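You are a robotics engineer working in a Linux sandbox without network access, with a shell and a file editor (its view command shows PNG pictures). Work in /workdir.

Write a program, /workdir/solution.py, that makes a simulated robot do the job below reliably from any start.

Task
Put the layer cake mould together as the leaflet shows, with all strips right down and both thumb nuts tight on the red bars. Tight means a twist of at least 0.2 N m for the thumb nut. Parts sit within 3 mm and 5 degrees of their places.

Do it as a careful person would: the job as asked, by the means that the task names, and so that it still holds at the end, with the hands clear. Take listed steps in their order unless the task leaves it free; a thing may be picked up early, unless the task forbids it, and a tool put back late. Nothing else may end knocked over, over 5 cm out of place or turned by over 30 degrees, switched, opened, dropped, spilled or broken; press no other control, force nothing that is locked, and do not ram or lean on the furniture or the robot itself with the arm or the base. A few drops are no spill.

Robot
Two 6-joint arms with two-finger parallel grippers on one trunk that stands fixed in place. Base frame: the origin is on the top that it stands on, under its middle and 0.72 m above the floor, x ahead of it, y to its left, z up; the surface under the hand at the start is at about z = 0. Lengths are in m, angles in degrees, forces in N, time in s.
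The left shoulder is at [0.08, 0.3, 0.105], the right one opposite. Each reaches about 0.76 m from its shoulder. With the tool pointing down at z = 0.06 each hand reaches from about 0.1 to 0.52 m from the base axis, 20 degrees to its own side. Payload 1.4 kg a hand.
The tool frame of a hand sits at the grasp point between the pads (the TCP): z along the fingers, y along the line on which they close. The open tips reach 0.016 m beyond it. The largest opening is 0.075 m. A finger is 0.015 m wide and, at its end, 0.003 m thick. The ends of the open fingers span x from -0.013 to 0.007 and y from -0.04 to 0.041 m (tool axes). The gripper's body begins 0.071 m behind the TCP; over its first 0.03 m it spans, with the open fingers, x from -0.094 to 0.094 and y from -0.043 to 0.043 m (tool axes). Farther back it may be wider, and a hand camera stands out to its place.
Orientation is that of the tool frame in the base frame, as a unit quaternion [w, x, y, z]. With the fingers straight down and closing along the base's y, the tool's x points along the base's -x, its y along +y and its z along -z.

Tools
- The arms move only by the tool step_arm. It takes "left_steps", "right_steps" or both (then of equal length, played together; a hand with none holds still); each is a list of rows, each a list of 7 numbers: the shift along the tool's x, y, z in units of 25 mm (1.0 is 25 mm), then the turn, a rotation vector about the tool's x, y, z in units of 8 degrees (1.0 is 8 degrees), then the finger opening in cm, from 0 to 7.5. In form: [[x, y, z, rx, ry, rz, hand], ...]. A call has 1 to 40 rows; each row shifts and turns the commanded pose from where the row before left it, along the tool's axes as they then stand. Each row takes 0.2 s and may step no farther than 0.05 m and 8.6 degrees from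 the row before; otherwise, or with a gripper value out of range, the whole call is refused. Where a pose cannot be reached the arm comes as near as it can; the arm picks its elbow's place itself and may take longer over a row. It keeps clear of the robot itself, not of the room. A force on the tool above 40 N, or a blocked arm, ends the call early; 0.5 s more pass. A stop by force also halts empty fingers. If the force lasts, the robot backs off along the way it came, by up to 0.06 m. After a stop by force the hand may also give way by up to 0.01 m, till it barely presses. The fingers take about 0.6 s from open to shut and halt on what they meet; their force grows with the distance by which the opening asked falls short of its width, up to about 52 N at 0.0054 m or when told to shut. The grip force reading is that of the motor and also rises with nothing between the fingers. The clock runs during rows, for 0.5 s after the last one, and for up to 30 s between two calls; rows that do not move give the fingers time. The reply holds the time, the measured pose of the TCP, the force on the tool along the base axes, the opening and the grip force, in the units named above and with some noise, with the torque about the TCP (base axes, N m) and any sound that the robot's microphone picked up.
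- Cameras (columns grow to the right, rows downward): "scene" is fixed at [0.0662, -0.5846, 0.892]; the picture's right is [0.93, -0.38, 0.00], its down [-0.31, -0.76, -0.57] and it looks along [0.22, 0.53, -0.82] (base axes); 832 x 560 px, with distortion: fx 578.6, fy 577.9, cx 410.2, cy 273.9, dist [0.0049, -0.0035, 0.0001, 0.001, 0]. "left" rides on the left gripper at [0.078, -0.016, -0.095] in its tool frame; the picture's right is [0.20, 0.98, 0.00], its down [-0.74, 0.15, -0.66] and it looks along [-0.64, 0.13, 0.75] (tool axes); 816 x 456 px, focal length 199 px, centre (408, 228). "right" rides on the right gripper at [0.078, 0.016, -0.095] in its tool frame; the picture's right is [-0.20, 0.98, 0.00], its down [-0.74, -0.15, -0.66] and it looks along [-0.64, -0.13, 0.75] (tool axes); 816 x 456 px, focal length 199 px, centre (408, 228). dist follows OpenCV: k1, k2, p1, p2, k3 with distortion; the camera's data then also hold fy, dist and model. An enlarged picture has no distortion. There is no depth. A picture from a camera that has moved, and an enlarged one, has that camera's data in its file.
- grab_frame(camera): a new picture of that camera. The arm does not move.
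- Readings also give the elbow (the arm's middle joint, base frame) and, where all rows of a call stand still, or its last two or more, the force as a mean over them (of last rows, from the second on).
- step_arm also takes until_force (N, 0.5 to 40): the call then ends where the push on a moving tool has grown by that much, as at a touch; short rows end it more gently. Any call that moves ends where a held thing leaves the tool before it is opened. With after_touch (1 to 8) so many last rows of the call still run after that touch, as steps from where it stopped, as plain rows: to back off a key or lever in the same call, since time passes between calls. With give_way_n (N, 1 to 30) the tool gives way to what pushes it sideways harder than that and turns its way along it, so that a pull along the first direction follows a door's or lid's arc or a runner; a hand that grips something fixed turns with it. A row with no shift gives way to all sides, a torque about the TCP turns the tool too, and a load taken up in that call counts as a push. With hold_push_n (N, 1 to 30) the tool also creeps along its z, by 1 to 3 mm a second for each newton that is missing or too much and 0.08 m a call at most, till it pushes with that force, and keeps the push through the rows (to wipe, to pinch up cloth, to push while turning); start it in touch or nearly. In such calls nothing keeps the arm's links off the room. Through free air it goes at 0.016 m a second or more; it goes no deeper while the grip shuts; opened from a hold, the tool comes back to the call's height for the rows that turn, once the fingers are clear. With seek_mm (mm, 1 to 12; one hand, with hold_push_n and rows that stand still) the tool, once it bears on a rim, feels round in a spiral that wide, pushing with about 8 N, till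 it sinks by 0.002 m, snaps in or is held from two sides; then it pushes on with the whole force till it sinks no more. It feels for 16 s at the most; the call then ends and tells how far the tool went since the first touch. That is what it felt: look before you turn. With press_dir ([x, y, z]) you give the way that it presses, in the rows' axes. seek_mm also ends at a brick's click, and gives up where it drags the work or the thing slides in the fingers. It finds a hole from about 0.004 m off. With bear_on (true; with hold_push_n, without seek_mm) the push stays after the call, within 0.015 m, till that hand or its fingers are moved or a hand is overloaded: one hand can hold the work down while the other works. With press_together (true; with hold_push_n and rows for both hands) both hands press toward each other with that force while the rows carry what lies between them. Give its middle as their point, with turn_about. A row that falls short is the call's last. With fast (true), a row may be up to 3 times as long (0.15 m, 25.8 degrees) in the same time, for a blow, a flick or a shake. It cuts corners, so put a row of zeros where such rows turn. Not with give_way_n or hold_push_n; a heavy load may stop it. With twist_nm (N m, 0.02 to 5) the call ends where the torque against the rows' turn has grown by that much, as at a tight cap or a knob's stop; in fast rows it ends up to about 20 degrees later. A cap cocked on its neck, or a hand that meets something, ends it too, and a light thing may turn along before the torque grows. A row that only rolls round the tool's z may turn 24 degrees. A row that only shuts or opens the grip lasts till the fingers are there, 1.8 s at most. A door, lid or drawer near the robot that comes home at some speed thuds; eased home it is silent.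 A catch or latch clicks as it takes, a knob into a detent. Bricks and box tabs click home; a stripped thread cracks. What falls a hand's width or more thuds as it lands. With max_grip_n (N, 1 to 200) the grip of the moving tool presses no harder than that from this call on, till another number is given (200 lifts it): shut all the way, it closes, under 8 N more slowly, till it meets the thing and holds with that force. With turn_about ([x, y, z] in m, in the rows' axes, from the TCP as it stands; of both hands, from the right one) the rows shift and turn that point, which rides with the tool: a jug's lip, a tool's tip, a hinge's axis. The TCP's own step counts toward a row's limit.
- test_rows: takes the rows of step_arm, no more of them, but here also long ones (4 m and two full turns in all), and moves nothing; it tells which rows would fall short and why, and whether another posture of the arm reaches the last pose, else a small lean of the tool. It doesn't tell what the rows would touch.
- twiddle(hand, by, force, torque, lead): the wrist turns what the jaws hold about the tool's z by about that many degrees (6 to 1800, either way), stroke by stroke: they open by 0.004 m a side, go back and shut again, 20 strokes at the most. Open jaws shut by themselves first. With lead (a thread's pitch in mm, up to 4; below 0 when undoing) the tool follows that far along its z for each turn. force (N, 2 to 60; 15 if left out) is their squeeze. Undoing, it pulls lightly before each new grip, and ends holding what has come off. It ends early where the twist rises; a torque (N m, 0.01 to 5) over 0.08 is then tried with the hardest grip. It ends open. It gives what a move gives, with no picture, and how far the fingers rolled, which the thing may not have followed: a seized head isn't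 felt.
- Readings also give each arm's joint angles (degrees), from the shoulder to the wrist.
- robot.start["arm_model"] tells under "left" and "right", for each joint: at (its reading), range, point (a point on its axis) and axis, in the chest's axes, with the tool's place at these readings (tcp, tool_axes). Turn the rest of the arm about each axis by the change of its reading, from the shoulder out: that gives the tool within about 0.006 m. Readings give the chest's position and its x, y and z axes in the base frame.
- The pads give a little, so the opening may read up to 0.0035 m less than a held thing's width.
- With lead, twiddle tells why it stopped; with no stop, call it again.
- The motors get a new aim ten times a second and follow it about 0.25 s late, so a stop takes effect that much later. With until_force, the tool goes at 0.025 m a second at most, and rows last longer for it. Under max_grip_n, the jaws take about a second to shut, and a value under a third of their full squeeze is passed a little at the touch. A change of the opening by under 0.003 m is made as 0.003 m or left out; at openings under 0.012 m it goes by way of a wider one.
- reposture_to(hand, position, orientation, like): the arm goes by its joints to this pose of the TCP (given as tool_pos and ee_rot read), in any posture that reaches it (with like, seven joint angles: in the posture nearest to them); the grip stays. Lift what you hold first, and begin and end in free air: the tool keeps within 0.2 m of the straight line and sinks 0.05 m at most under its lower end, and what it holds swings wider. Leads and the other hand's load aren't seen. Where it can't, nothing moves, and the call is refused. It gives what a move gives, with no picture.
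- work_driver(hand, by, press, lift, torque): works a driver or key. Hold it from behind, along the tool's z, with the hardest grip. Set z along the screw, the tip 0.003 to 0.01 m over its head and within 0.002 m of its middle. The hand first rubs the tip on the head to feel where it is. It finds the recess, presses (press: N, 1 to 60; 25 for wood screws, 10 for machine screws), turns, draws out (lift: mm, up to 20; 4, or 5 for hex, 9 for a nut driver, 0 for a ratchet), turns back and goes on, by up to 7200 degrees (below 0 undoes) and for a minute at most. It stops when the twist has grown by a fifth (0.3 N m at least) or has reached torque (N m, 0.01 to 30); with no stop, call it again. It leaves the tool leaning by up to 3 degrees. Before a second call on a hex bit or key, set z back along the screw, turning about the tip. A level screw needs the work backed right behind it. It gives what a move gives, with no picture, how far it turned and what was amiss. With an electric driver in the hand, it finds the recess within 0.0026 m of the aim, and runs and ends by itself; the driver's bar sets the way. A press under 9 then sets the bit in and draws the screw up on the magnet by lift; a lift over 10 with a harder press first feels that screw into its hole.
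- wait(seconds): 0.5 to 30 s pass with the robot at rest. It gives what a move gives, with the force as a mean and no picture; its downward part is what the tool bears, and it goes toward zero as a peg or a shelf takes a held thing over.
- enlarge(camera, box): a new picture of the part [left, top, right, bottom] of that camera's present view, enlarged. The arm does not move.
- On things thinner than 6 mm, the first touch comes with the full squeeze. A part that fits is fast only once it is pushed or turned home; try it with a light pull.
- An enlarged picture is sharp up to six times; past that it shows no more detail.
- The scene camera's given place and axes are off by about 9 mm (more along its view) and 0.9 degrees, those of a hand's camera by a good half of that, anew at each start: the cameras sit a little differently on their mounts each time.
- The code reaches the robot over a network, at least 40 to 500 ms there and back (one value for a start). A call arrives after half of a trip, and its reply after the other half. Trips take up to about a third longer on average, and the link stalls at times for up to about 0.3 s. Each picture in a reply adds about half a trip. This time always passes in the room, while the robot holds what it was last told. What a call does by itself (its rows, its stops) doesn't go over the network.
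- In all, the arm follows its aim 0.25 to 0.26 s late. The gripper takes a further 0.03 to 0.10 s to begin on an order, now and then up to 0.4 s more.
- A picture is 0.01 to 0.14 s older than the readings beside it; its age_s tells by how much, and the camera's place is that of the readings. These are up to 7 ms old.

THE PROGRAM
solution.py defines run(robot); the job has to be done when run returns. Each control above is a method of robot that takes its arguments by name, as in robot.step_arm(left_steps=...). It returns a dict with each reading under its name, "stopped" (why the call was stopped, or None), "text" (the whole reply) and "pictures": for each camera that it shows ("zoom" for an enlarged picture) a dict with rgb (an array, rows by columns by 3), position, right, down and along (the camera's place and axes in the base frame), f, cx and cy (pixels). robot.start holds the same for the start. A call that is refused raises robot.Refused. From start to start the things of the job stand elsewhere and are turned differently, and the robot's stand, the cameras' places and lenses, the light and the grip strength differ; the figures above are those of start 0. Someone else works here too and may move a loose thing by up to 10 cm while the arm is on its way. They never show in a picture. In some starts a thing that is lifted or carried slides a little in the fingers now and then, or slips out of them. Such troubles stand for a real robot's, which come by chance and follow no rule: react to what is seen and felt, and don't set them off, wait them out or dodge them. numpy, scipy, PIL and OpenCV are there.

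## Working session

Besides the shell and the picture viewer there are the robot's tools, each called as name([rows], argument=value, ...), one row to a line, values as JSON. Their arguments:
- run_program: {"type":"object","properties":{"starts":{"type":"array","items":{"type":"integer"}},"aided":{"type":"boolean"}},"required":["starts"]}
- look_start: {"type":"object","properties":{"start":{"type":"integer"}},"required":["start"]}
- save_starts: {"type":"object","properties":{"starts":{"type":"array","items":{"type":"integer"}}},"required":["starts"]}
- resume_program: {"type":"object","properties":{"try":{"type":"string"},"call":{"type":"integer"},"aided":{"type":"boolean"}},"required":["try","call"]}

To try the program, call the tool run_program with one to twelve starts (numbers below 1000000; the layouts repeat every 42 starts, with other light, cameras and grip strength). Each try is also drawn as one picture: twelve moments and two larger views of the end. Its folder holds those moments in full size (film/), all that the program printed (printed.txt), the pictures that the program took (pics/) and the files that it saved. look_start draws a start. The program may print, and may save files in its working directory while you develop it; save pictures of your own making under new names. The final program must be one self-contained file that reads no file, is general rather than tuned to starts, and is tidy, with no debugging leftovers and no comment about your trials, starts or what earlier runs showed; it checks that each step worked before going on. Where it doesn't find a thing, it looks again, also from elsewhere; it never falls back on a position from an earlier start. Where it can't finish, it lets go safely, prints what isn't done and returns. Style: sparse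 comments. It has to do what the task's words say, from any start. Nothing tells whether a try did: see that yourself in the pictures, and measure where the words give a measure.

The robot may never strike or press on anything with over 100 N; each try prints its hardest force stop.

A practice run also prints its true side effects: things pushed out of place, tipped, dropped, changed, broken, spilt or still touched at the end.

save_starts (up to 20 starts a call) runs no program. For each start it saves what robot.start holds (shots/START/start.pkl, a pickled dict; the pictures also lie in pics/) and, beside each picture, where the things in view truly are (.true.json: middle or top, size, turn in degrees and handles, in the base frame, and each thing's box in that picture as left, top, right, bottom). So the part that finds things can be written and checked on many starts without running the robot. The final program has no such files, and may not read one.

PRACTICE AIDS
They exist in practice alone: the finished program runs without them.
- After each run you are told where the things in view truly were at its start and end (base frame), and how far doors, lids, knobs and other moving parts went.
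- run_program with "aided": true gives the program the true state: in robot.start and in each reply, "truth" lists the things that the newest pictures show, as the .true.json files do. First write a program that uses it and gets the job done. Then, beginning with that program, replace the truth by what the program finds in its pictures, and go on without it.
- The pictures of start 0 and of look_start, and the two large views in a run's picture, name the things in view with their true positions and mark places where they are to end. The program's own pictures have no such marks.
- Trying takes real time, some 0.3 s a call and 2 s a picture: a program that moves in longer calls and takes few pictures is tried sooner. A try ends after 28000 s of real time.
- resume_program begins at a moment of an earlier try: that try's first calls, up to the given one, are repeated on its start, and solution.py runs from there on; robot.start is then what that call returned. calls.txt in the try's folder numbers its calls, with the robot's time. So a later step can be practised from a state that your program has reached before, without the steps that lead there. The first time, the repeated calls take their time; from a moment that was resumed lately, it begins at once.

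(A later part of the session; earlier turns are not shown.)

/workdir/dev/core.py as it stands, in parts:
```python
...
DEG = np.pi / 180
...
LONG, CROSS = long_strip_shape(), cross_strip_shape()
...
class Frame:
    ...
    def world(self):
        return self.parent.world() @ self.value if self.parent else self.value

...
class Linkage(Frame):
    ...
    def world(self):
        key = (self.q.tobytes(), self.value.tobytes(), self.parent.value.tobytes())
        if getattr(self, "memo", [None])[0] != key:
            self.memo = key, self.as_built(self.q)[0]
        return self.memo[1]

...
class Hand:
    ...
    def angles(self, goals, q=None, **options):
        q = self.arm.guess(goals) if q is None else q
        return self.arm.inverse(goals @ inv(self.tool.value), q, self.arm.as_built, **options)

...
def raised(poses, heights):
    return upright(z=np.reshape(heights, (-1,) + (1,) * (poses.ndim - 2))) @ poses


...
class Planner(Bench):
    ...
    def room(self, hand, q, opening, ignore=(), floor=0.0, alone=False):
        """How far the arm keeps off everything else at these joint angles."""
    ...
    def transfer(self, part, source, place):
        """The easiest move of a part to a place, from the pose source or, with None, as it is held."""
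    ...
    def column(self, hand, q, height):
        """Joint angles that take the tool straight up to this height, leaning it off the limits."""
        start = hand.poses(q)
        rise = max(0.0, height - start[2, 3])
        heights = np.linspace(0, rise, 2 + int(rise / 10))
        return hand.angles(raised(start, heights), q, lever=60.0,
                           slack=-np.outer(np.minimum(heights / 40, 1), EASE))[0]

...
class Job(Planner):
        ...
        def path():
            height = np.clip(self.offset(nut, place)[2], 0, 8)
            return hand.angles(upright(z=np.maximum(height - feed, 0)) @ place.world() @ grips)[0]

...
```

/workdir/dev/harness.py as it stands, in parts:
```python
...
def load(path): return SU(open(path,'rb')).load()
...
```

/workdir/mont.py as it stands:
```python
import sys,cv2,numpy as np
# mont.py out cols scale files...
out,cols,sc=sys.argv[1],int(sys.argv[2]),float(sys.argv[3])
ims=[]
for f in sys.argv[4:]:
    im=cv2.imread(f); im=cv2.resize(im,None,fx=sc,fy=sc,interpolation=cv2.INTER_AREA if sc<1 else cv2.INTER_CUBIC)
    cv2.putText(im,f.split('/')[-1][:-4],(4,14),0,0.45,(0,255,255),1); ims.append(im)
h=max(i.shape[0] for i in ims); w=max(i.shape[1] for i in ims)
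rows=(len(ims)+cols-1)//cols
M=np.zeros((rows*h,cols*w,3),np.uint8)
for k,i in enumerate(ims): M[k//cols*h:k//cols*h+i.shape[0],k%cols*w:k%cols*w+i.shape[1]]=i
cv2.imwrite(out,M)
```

View /tmp/m.jpg

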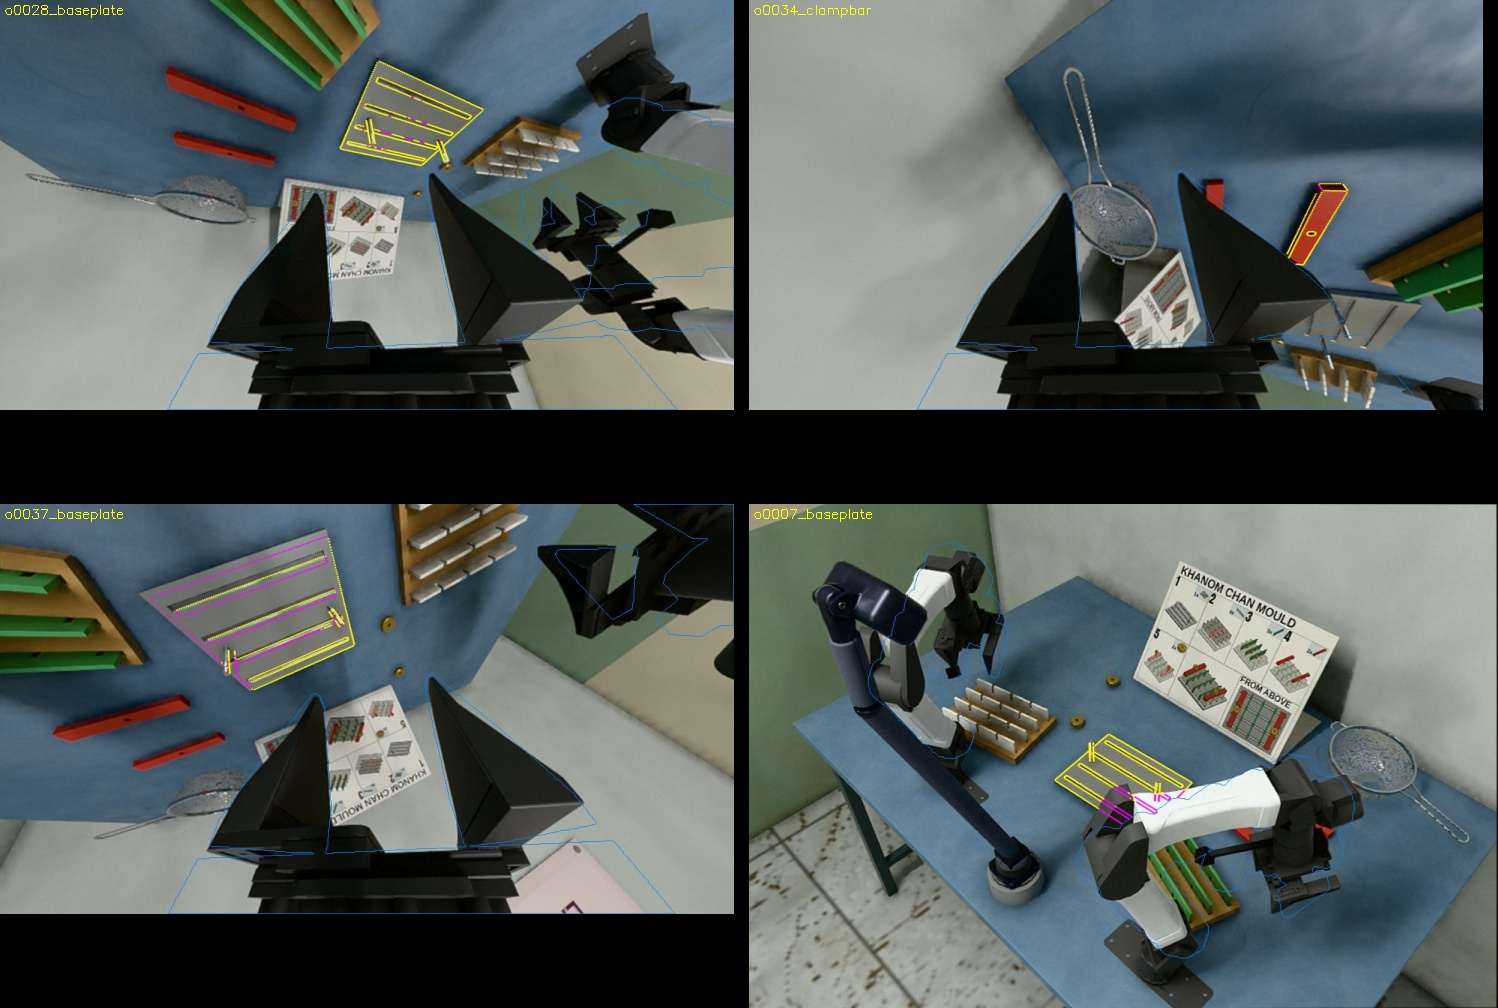

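```bash
cd /workdir/runs; grep -E "swing|follow" 032_start17/log.txt | awk -F'[][]' '$2+0<=37' | cut -c1-150 | tail -12; ls 032_start17/pics | head -30 | tr '\n' ' '; cat 032_start17/pics/037_right.json; head -5 032_start17/calls.txt; sed -n 1,30p /workdir/tmp/d1.py
```

```text
[  19   25.4]   swing left [ -45.   20.   64.   78.   90. -100.] miss [-0.16  0.1  -0.09  0.61 -0.51 -0.4 ] sag [0. 0. 0. 0. 0. 0.]
[  20   26.4]   follow left miss [ 0.07 -0.31  0.49 -0.2  -0.19 -0.2 ] [ 1.13  0.7  -0.06  0.05  0.2  -0.26] F [1.9 1.6 1.1] gap 75.0
[  24   30.3]   swing left [-30. -25. 113.  75.  90.   0.] miss [ 0.02  0.2  -0.09  0.12  0.38 -0.1 ] sag [0. 0. 0. 0. 0. 0.]
[  25   31.3]   follow left miss [-0.16 -0.18 -0.21  0.06 -0.13 -0.09] [ 0.56 -0.16  1.32 -0.11  0.31  0.07] F [-2.3 -1.2 -0.7] gap 75.0
[  26   33.0]   swing right [ 45. -20.  92.  78.  90.   0.] miss [-0.09 -0.39 -0.25  0.53  0.19 -0.3 ] sag [0. 0. 0. 0. 0. 0.]
[  27   34.1]   follow right miss [ 0.06  0.29 -0.02 -0.11  0.03  0.09] [ 0.65 -0.22 -1.3  -0.   -0.17 -0.04] F [ 0.2  1.3 -4.1] gap 75.0
[  29   37.3]   swing right [  60.  -20.   92.   78.   90. -100.] miss [-0.01 -0.43  0.68  0.11 -0.19 -0.3 ] sag [0. 0. 0. 0. 0. 0.]
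[  30   38.2]   follow right miss [-0.23  0.22 -0.27  0.12  0.12 -0.1 ] [-1.45  0.46  0.25  0.09 -0.21 -0.11] F [1.1 2.  3.8] gap 75.0
[  32   41.2]   swing right [ -15.   40.   32.   78.   90. -100.] miss [ 0.35  1.52 -1.89  1.9  -0.22  0.8 ] sag [0. 0. 0. 0. 0. 0.]
[  33   42.2]   follow right miss [-0.1   0.42 -1.67  0.83 -0.   -0.09] [-1.1   2.09  3.81 -0.41 -0.08  0.  ] F [-9.1  2.  -7.1] gap 75.0
[  35   44.8]   swing right [60. 20. 52. 78. 90. 50.] miss [ 0.17 -0.43  0.01 -1.36  0.81  0.19] sag [0. 0. 0. 0. 0. 0.]
[  36   45.8]   follow right miss [-0.13 -0.23  0.93 -0.54 -0.09 -0.21] [-0.09  1.39 -2.24 -0.11 -0.12  0.09] F [4.2 5.7 6.6] gap 75.0
000_left.json 000_left.png 000_right.json 000_right.png 000_scene.json 000_scene.png 008_scene.json 008_scene.png 009_left.json 009_left.png 010_zoom.json 010_zoom.png 014_left.json 014_left.png 018_left.json 018_left.png 021_left.json 021_left.png 025_left.json 025_left.png 026_right.json 026_right.png 027_zoom.json 027_zoom.png 033_right.json 033_right.png 037_right.json 037_right.png 040_right.json 040_right.png {"position": [0.2755, -0.1696, 0.3632], "right": [-0.4578, -0.7355, -0.4995], "down": [-0.8064, 0.1069, 0.5816], "along": [-0.3744, 0.669, -0.6421], "f": 198.8, "cx": 408.0, "cy": 228.0, "age_s": 0.024}1 1.4 s step_arm
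2 2.7 s reposture_to
3 3.7 s step_arm
4 5.0 s step_arm
5 6.2 s reposture_to
import sys,time,pickle,json; sys.path.insert(0,'/workdir/dev')
from core import *
import core
np.set_printoptions(precision=2,suppress=True,linewidth=200)
NAMES={PLATE:'mould base plate',LONG_RACK:'long strip holder',CROSS_RACK:'cross strip holder',BAR:'clamp bar',NUT:'thumb nut',LEAFLET:'leaflet',LONG:'long mould strip',CROSS:'cross mould strip'}
def truth(i):
    out=[]
    for c in('scene','left','right'):
        for t in json.load(open(f'/workdir/shots/{i}/pics/000_{c}.true.json'))['things']:
            if not any(t['name']==o['name'] and t['centre']==o['centre'] for o in out): out.append(t)
    return out
class R: pass
def err(b,tr):
    W=b.world();p=W[:2,3] if b.shape is not LEAFLET else mapped(W,np.array([[96,0,0.]]))[0,:2]
    c=[t for t in tr if t['name']==NAMES[b.shape]]
    if not c: return 0,0
    t=min(c,key=lambda t:norm(np.array(t['centre'][:2])*1e3-p))
    y=(np.arctan2(W[1,0],W[0,0])/DEG-t['yaw']+(90 if b.shape is LEAFLET else 0)+90)%180-90
    return norm(np.array(t['centre'][:2])*1e3-p),0 if b.shape is NUT else y
if __name__=='__main__':
  cam=sys.argv[1]
  for i in (map(int,sys.argv[2:]) if len(sys.argv)>2 else range(44)):
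    r=R();r.start=pickle.load(open(f'/workdir/shots/{i}/start.pkl','rb'));B=Bench(r);tr=truth(i);t0=time.time()
    c={'scene':B.scene,'left':B.hands[0].camera,'right':B.hands[1].camera}[cam]
    v=B.hide_fingers(B.view(c,picture=r.start['pictures'][cam]));s=f'{i:2d} '
    for b in B.loose:
        if B.search(v,b): e=err(b,tr);s+='|%3.0f%4.0f %.2f %.1f%s'%(*e,B.support.get(b,0),v.likeness(b.shape,b.world()),'!' if e[0]>35 or abs(e[1])>6 else ' ')
        else: s+='|'+' '*17
    print(s,'%.1fs'%(time.time()-t0),flush=True)
```

```bash
cd /workdir/runs; grep -E "swing|follow|plan| at " 032_start5/log.txt | tail -4 | cut -c1-150;  grep -E "swing|plan| at |UNK" 032_start7/log.txt | tail -17 | head -12| cut -c1-150; grep -E "confirm|CONFIRM|plan" 032_start18/log.txt | tail -22 | head -8 | cut -c1-200; ls 032_start18/o012*
cat > /tmp/t7.py <<'EOF'
import sys; sys.path.insert(0,'/workdir/dev')
import harness as H
from core import *
job=H.load('/workdir/runs/032_start7/state0037.pkl')
part,place=job.longs[0],None
for part in job.longs:
  for place in job.places[LONG]:
    m=job.transfer(part,part.world(),place)
    if np.isfinite(m.cost):
        h=m.hand;q=h.angles(raised(part.world()@m.grip,21)[0])[0]
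        up=job.column(h,h.arm.q,110)
        print(h.side,'%.1f'%m.cost,h.arm.q/DEG,q/DEG,[job.room(h,x,h.opening,floor=90).round() for x in (up[-1],job.column(h,q,110)[-1],job.column(h,q,170)[-1],job.column(h,q,245)[-1])])
EOF
python /tmp/t7.py
```

```text
[  29   49.0]   swing right [ 45.  20.  52.  78.  90. -50.] miss [ 0.    0.01 -0.15 -0.34 -0.6  -0.49] sag [0. 0. 0. 0. 0. 0.]
[  30   50.3]   follow right miss [ 0.05 -0.23  0.19  0.51  0.08  0.  ] [-1.6  -2.08  1.24  0.32 -0.35  0.03] F [1.  2.4 2.4] gap 74.9
[  32   54.0]   swing right [ 60.   0.  84.  78.  90. 100.] miss [ 0.23 -0.12  0.08 -0.1   0.28  0.2 ] sag [0. 0. 0. 0. 0. 0.]
[  33   55.4]   follow right miss [-0.08  0.17 -0.31  0.01 -0.31 -0.3 ] [-0.62 -1.01  0.59  0.08 -0.3   0.23] F [2.2 2.  1.9] gap 74.9
[  26   44.8]   swing right [ 30. -20. 104.  78.  90. -50.] miss [ 0.09 -0.33 -0.05  0.09  0.81 -0.6 ] sag [0. 0. 0. 0. 0. 0.]
[  29   49.3]   swing right [ 15. -20.  92.  78.  90.  50.] miss [-0.01  0.5  -0.3  -0.1  -0.59 -0.  ] sag [0. 0. 0. 0. 0. 0.]
[  32   54.0]   swing right [-15.   0.  72.  78.  90. 100.] miss [ 0.    0.09 -0.31  0.6  -0.2   0.3 ] sag [0. 0. 0. 0. 0. 0.]
[  35   59.1]   swing right [  15.   20.   52.   78.   90. -100.] miss [ 0.15 -0.26  0.45 -0.27  0.71  0.01] sag [0. 0. 0. 0. 0. 0.]
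[  37   60.3] at base plate [ 344.85 -203.36    0.29] yaw 4.2 truth ([0.361, -0.202, 0.039], -175.0)
[  37   60.3] at long strip holder [171.85  87.68   0.  ] yaw 85.4 truth ([0.186, 0.086, 0.011], -94.0)
[  37   60.3] at cross strip holder [ 264.37 -449.19   -0.1 ] yaw 77.4 truth ([0.284, -0.449, 0.011], -102.0)
[  37   60.3] at clamp bar [ 440.17 -432.57    0.11] yaw 98.4 truth ([0.46, -0.43, 0.008], -81.0)
[  37   60.3] at clamp bar [ 377.26 -442.21    0.03] yaw -91.4 truth ([0.397, -0.441, 0.008], -91.0)
[  37   60.3] at thumb nut [438.71  56.04  -0.24] yaw 81.6 truth ([0.45, 0.059, 0.008], 169.0)
[  37   60.3] at thumb nut [463.43 -53.39  -0.03] yaw -20.5 truth ([0.476, -0.05, 0.008], 27.0)
[  37   60.3] at leaflet [ 564.88 -187.6     0.  ] yaw 3.7 truth ([0.635, -0.138, 0.133], -85.0)
[  87  148.8] plan long strip 0.44 left lean 0 [-15.5   0.   44. ] to base plate [ 0.  67.5  9. ]
[  91  155.6]   confirm left long strip holder blur 1.0 sup 0.65 chi 6 moved [ 0.43 -0.63 -0.01  0.   -0.01  0.19] l0.36/154 l0.66/170 l0.71/180
[  93  158.7]   confirm left long strip holder blur 1.1 sup 0.64 chi 3 moved [-0.31  0.21 -0.    0.    0.    0.04] l0.40/89 l0.56/137 l0.65/191
[ 101  170.8]   confirm left long strip blur 5.2 sup 0.64 chi 2 moved [-0.4   0.24 -0.46  0.51 -0.23  0.08] l0.64/130
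[ 101  170.8]   confirm left base plate blur 2.8 sup 0.67 chi 3 moved [-0.17 -0.15  0.01  0.01 -0.   -0.03] b0.64/425 l0.65/211 l0.72/209
[ 105  179.8]   confirm left long strip blur 4.4 sup 0.63 chi 0 moved [ 0.07 -0.02 -0.58  0.02 -0.1   0.01] l0.63/131
[ 105  179.8]   confirm left base plate blur 4.6 sup 0.63 chi 16 moved [ 0.28  0.46  0.01  0.   -0.    0.1 ] b0.68/413 l0.61/195 l0.61/191
[ 108  184.7]   confirm left long strip blur 3.8 sup 0.72 chi 0 moved [ 0.15  0.   -0.1   0.04 -0.25 -0.01] l0.72/95
032_start18/o0120_baseplate.jpg
032_start18/o0124_baseplate.jpg
032_start18/o0126_baseplate.jpg
right 0.7 [  14.96   20.22   51.81   78.29   89.98 -100.  ] [ 66.74  38.85  62.04  67.05  86.55 -22.27] [np.float64(120.0), np.float64(4.0), np.float64(60.0), np.float64(81.0)]
right 0.7 [  14.96   20.22   51.81   78.29   89.98 -100.  ] [ 66.74  38.85  62.04  67.05  86.55 -22.27] [np.float64(120.0), np.float64(4.0), np.float64(60.0), np.float64(81.0)]
right 0.7 [  14.96   20.22   51.81   78.29   89.98 -100.  ] [ 66.74  38.85  62.04  67.05  86.55 -22.27] [np.float64(120.0), np.float64(4.0), np.float64(60.0), np.float64(81.0)]
right 0.7 [  14.96   20.22   51.81   78.29   89.98 -100.  ] [ 66.74  38.85  62.04  67.05  86.55 -22.27] [np.float64(120.0), np.float64(4.0), np.float64(60.0), np.float64(81.0)]
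right 0.7 [  14.96   20.22   51.81   78.29   89.98 -100.  ] [ 72.32  41.59  57.52  73.25  88.91 -17.01] [np.float64(120.0), np.float64(3.0), np.float64(56.0), np.float64(55.0)]
right 0.7 [  14.96   20.22   51.81   78.29   89.98 -100.  ] [ 72.32  41.59  57.52  73.25  88.91 -17.01] [np.float64(120.0), np.float64(3.0), np.float64(56.0), np.float64(55.0)]
right 0.7 [  14.96   20.22   51.81   78.29   89.98 -100.  ] [ 72.32  41.59  57.52  73.25  88.91 -17.01] [np.float64(120.0), np.float64(3.0), np.float64(56.0), np.float64(55.0)]
right 0.7 [  14.96   20.22   51.81   78.29   89.98 -100.  ] [ 72.32  41.59  57.52  73.25  88.91 -17.01] [np.float64(120.0), np.float64(3.0), np.float64(56.0), np.float64(55.0)]
right 0.8 [  14.96   20.22   51.81   78.29   89.98 -100.  ] [ 77.35  39.03  61.72  71.45  89.41 -12.02] [np.float64(120.0), np.float64(4.0), np.float64(34.0), np.float64(32.0)]
right 0.8 [  14.96   20.22   51.81   78.29   89.98 -100.  ] [ 77.35  39.03  61.72  71.45  89.41 -12.02] [np.float64(120.0), np.float64(4.0), np.float64(34.0), np.float64(32.0)]
right 0.8 [  14.96   20.22   51.81   78.29   89.98 -100.  ] [ 77.35  39.03  61.72  71.45  89.41 -12.02] [np.float64(120.0), np.float64(4.0), np.float64(34.0), np.float64(32.0)]
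right 0.8 [  14.96   20.22   51.81   78.29   89.98 -100.  ] [ 77.35  39.03  61.72  71.45  89.41 -12.02] [np.float64(120.0), np.float64(4.0), np.float64(34.0), np.float64(32.0)]
right 2.2 [  14.96   20.22   51.81   78.29   89.98 -100.  ] [82.28 32.07 73.51 71.54 90.24 -7.24] [np.float64(120.0), np.float64(4.0), np.float64(9.0), np.float64(8.0)]
right 2.2 [  14.96   20.22   51.81   78.29   89.98 -100.  ] [82.28 32.07 73.51 71.54 90.24 -7.24] [np.float64(120.0), np.float64(4.0), np.float64(9.0), np.float64(8.0)]
right 2.2 [  14.96   20.22   51.81   78.29   89.98 -100.  ] [82.28 32.07 73.51 71.54 90.24 -7.24] [np.float64(120.0), np.float64(4.0), np.float64(9.0), np.float64(8.0)]
right 2.2 [  14.96   20.22   51.81   78.29   89.98 -100.  ] [82.28 32.07 73.51 71.54 90.24 -7.24] [np.float64(120.0), np.float64(4.0), np.float64(9.0), np.float64(8.0)]
```

```bash
cd /workdir/runs; for s in 1 6 7 10 12 13 14 15 16 18; do grep -E "offsets" 032_start$s/log.txt | cut -c15-200 | sed 's/offsets//; s/  */ /g'; grep "at base" 032_start$s/log.txt | cut -c15-100; done; grep -E "confirm|CONFIRM|plan" 032_start18/log.txt | awk -F'[][]' '$2+0>=112 && $2+0<=120' | cut -c1-200;  python /workdir/mont.py /tmp/m.jpg 1 1 032_start18/o0120_*.jpg
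```

```text
left [ 0.97 -0.32 0.84 -1.41 -0.07 1.49 0. 0.38 0.08 -0.19 -0. 0. ] base [-2.03 3.25 0.51 -0.04 -0.89 -0. ] mount [-0.66 1.99 2.79 0.13 0.25 -0.01]
right [-1.21 0.04 0.92 1.25 -0.71 -1.01 0. 0.18 0.09 0.77 -0. 0. ] base [ 1.88 0.36 -1.81 -0.26 -1.33 0.01] mount [-4.2 -0.64 6.54 0.04 0.12 -0.56]
at base plate [ 305.54 -137.      0.39] yaw -8.4 truth ([0.31, -0.134, 0.039], -8.0)
left [ 0.8 0.7 -0.22 -0.91 1.76 -0.31 0. 0.19 -0.02 0.01 0. 0. ] base [-0.05 1.77 0.56 0.05 -0.71 0. ] mount [ 1.45 -2.29 -5.37 -0.16 0.18 0.39]
right [ 0.04 0.73 0.02 -3.35 0.14 1.07 0. 0.08 0.03 -0.04 -0. 0. ] base [-7.87 2.15 1.9 0.31 -0.8 0. ] mount [-0.47 -1.16 4.65 -0.08 -0.12 -0.11]
at base plate [ 308.82 -103.74    0.35] yaw -21.8 truth ([0.303, -0.107, 0.039], 158.0
left [-0.48 -1.33 2.35 2.77 0.41 -1.26 0. -0.84 0.2 0.06 0. 0. ] base [ 1.88 -7.09 2.56 0.83 -1.04 -0.01] mount [-4.98 -0.69 0.37 -0.12 -0.54 0.19]
right [-0.92 -0. 0.63 1.87 -0.88 3.06 0. 0.19 0.06 0.04 0. 0. ] base [-7.47 -1.67 -2.18 0. -0.82 0. ] mount [-3.22 -1.37 7.95 -0.38 0.23 0.32]
at base plate [ 344.85 -203.36    0.29] yaw 4.2 truth ([0.361, -0.202, 0.039], -175.0)
left [ 0.96 -0.28 0.69 0.39 0.13 -1.41 0. 0.59 0.07 0.03 -0. 0. ] base [-2.84 -3. -2.68 -0.11 -1.31 0. ] mount [-5.19 -3.02 7.11 0.27 -0.35 0.16]
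right [-0.22 -0.07 0.46 4.3 1.47 -4.15 0. 0.49 0.02 0.42 -0. 0. ] base [ 3.22 3.1 -4.99 -0.72 -1.44 0.01] mount [ 1.24 -4.02 7.42 -0.21 0.02 0.15]
at base plate [311.41 170.88   0.16] yaw -79.5 truth ([0.323, 0.175, 0.039], -79.0)
left [ 0.47 -0.22 -0.17 -2.29 -1.19 -0.74 0. 0.32 -0.02 -0.53 0. 0. ] base [-0.48 1.6 -0.93 0.22 -0.57 0. ] mount [ 0.58 -5.08 -4.18 -0.03 0.09 0.23]
right [-1.35 -0.49 0.52 1.11 -1.2 1.06 0. 0.31 0.05 0.19 0. 0. ] base [ 6.59 1.92 -2.59 -0.11 -0.65 0. ] mount [-2.38 -1.83 4.78 0.3 -0.43 0.15]
at base plate [413.25  57.9    0.08] yaw -7.0 truth ([0.406, 0.06, 0.039], -6.0)
left [-0.01 0.12 0.34 1.17 2.76 0.37 0. 0.44 0.05 0.58 0. 0. ] base [-2.15 -2.94 -1.72 0.06 -1.02 -0. ] mount [-2.41 -0.44 -1.75 0.1 -0.26 -0.02]
right [ 0.79 0.25 0.3 0.7 0.9 -0.98 0. 0.4 0.03 0.15 0. 0. ] base [ 1.38 4.4 -3.34 0.26 -1.2 0. ] mount [ 2.08 -7.7 3.62 0.33 -0.04 -0.03]
at base plate [261.6  -95.28  -0.01] yaw -10.8 truth ([0.266, -0.099, 0.039], 169.0)
left [-1.74 3.12 -0.84 2.98 -1.88 2.59 0. -0.16 -0.1 -0.05 0. 0. ] base [ 3.93 6.92 -0.75 0.26 -1.61 -0.02] mount [ 0.58 -2.86 -1.29 -0.37 -0.05 -0.28]
right [ 1.63 -1.16 -0.41 -2.57 -0.44 1.76 0. 0.39 -0.03 -0.14 0. 0. ] base [-1.06 -4.87 -1.41 -0.48 0.33 -0. ] mount [ 0.8 2.62 1.32 -0.08 0.39 0.11]
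at base plate [404.4  -60.82   0.3 ] yaw -4.8 truth ([0.399, -0.067, 0.039], 174.0)
left [-0.34 -0.65 0.5 -1.02 -1.52 5.96 0. 0.29 0.01 0.11 0.01 0. ] base [-3.31 7.46 -1.89 0.57 -0.73 0.01] mount [ 4.29 -0.55 -8.35 -0.33 -0.04 0.13]
right [ 0.25 -0.17 0.36 0.72 1.43 0.12 0. 0.23 0.03 0.07 0. 0. ] base [ 5.61 5.21 -1.6 0.03 -0.67 0. ] mount [ 4.38 -0.31 -2.56 0.32 0.33 -0.28]
at base plate [348.95  34.92   0.06] yaw 22.0 truth ([0.347, 0.032, 0.039], -158.0)
left [ 1.11 0.46 0.24 -0.44 1.06 -2.62 0. -0.01 0.02 0.29 0. 0. ] base [ 5.36 -5.71 -0.71 -0.12 -0.93 -0.01] mount [-0.45 6.55 -6.39 -0.13 0.04 0.13]
right [-0.4 -0.28 0.07 0.27 1.2 3.64 0. 0.22 0.01 0.92 -0. 0. ] base [-1.21 -3.19 -2.63 -0.05 -0.47 0. ] mount [ 6.78 2.99 1.32 -0.13 0.05 -0.02]
at base plate [296.9  134.77   0.24] yaw 14.1 truth ([0.293, 0.141, 0.039], 15.0)
left [ 1.43 -0.95 0.6 2.47 -0.34 1.58 0. 0.25 0.06 0.12 -0. 0. ] base [ 1.99 1.44 -1.41 0.24 0.06 0. ] mount [-1.38 0.59 -5.77 -0.58 -0.46 0.08]
right [-1.48 -0.52 1.01 4.83 0.23 2.48 0. 0.52 0.08 0.66 0. 0. ] base [ 0.56 -0.96 -4.14 -0.23 -0.82 -0. ] mount [-1.01 5.8 -4.78 0.15 -0.5 -0.35]
at base plate [ 199.63 -107.39    0.07] yaw 30.3 truth ([0.216, -0.104, 0.039], -148.0
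[ 112  190.3]   confirm left base plate blur 3.2 sup 0.64 chi 15 moved [ 0.25  0.04  0.    0.   -0.    0.13] b0.70/462 l0.56/165 l0.65/199 l0.64/193
[ 112  190.3] plan long strip 0.51 right lean 0 [-15.5   0.   44. ] to base plate [ 0.  67.5  9. ]
[ 118  199.5]   confirm right base plate blur 3.0 sup 0.60 chi 13 moved [-0.14  0.43 -0.02  0.    0.01  0.01] b0.69/508 l0.40/198 l0.60/259 l0.66/256
[ 120  202.9]   confirm right base plate blur 3.2 sup 0.53 chi 4 moved [ 0.29  0.02 -0.    0.    0.   -0.02] b0.61/409 l0.28/181 l0.57/207 l0.61/253
[ 120  202.9] plan long strip 0.51 right lean 0 [-15.5   0.   44. ] to base plate [ 0.  67.5  9. ]
```

View /tmp/m.jpg

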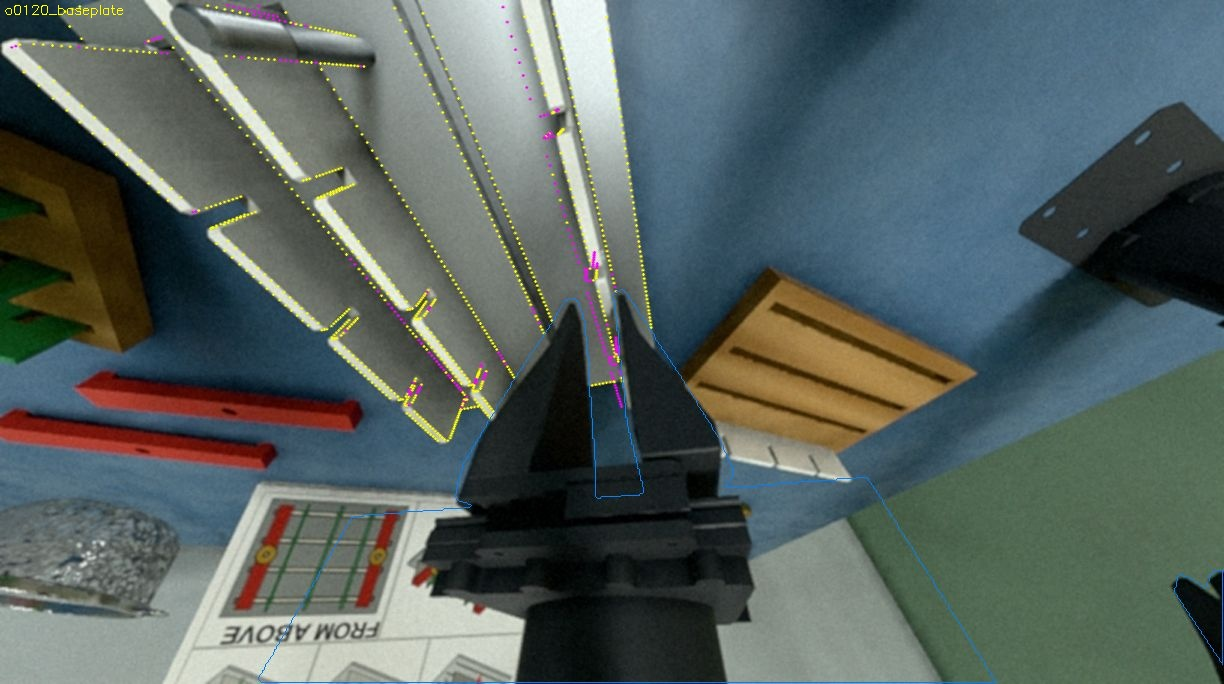

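```bash
cd /workdir/runs; awk -F'[][]' '/^\[/ && $2+0>=105 && $2+0<=113' 032_start18/log.txt | cut -c1-190; python /workdir/mont.py /tmp/m.jpg 2 0.62 032_start18/o0108_*.jpg 032_start18/o0112_*.jpg
```

```text
[ 105  179.8]   confirm left long strip blur 4.4 sup 0.63 chi 0 moved [ 0.07 -0.02 -0.58  0.02 -0.1   0.01] l0.63/131
[ 105  179.8]   confirm left base plate blur 4.6 sup 0.63 chi 16 moved [ 0.28  0.46  0.01  0.   -0.    0.1 ] b0.68/413 l0.61/195 l0.61/191
[ 105  179.8]   held [ 13.98   0.07 -44.18   0.35   0.11   0.08]
[ 106  182.9]   follow left miss [ 0.06  0.14  0.39 -0.73  0.28 -0.09] [ 0.37  0.82 -2.7  -0.23  0.26 -0.16] F [ 2.8 -4.2  4. ] gap 4.2
[ 106  182.9] lowered long strip off [ 0.48 -1.    0.99 -0.22 -0.27  0.17] F [ 2.8 -4.2  4. ] gap 4.2
[ 107  184.7]   follow left miss [-0.02  0.61  0.33 -0.83  0.1   0.13] [ 0.37  1.28 -5.12  0.11  0.11  0.15] F [ 3.5 -1.8  6.1] gap 4.2
[ 107  184.7] lowered long strip off [ 0.41 -1.24 -1.76  0.11 -0.12 -0.14] F [ 3.5 -1.8  6.1] gap 4.2
[ 108  184.7]   confirm left long strip blur 3.8 sup 0.72 chi 0 moved [ 0.15  0.   -0.1   0.04 -0.25 -0.01] l0.72/95
[ 108  184.7]   confirm left base plate blur 5.2 sup 0.63 chi 8 moved [-0.53  0.55 -0.    0.    0.   -0.12] b0.68/409 l0.61/195 l0.61/184
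[ 108  184.7]   held [ 14.12   0.07 -44.3    0.39  -0.14   0.06]
[ 108  184.7] seen long strip off [-0.14 -0.32 -1.82  0.19 -0.35  0.02] F [ 3.5 -1.8  6.1] gap 4.2 truth [0.18, -0.047, 0.031] 32.0 0 [0.009, 0.053]
[ 110  188.3]   grip left 20 gap 20.2 0.1
[ 111  190.3]   follow left miss [ 0.05  0.06  0.11 -0.02  0.    0.05] [-0.25 -0.46 -0.82  0.14  0.02  0.01] F [ 0.6  0.1 -1.8] gap 20.2
[ 112  190.3]   confirm left base plate blur 3.2 sup 0.64 chi 15 moved [ 0.25  0.04  0.    0.   -0.    0.13] b0.70/462 l0.56/165 l0.65/199 l0.64/193
[ 112  190.3] released long strip off [ 0.08  1.3  -1.23 -3.75 -0.69  0.3 ] F [ 0.6  0.1 -1.8] gap 20.2 truth [0.18, -0.047, 0.031] 32.0 0 [0.009, 0.053]
[ 112  190.3] plan long strip 0.51 right lean 0 [-15.5   0.   44. ] to base plate [ 0.  67.5  9. ]
[ 113  192.9]   follow left miss [ 0.08 -0.11 -0.39  0.44 -0.03  0.21] [-0.58 -0.26  2.39 -0.06 -0.03  0.13] F [-1.2  0.  -2.9] gap 20.2
```

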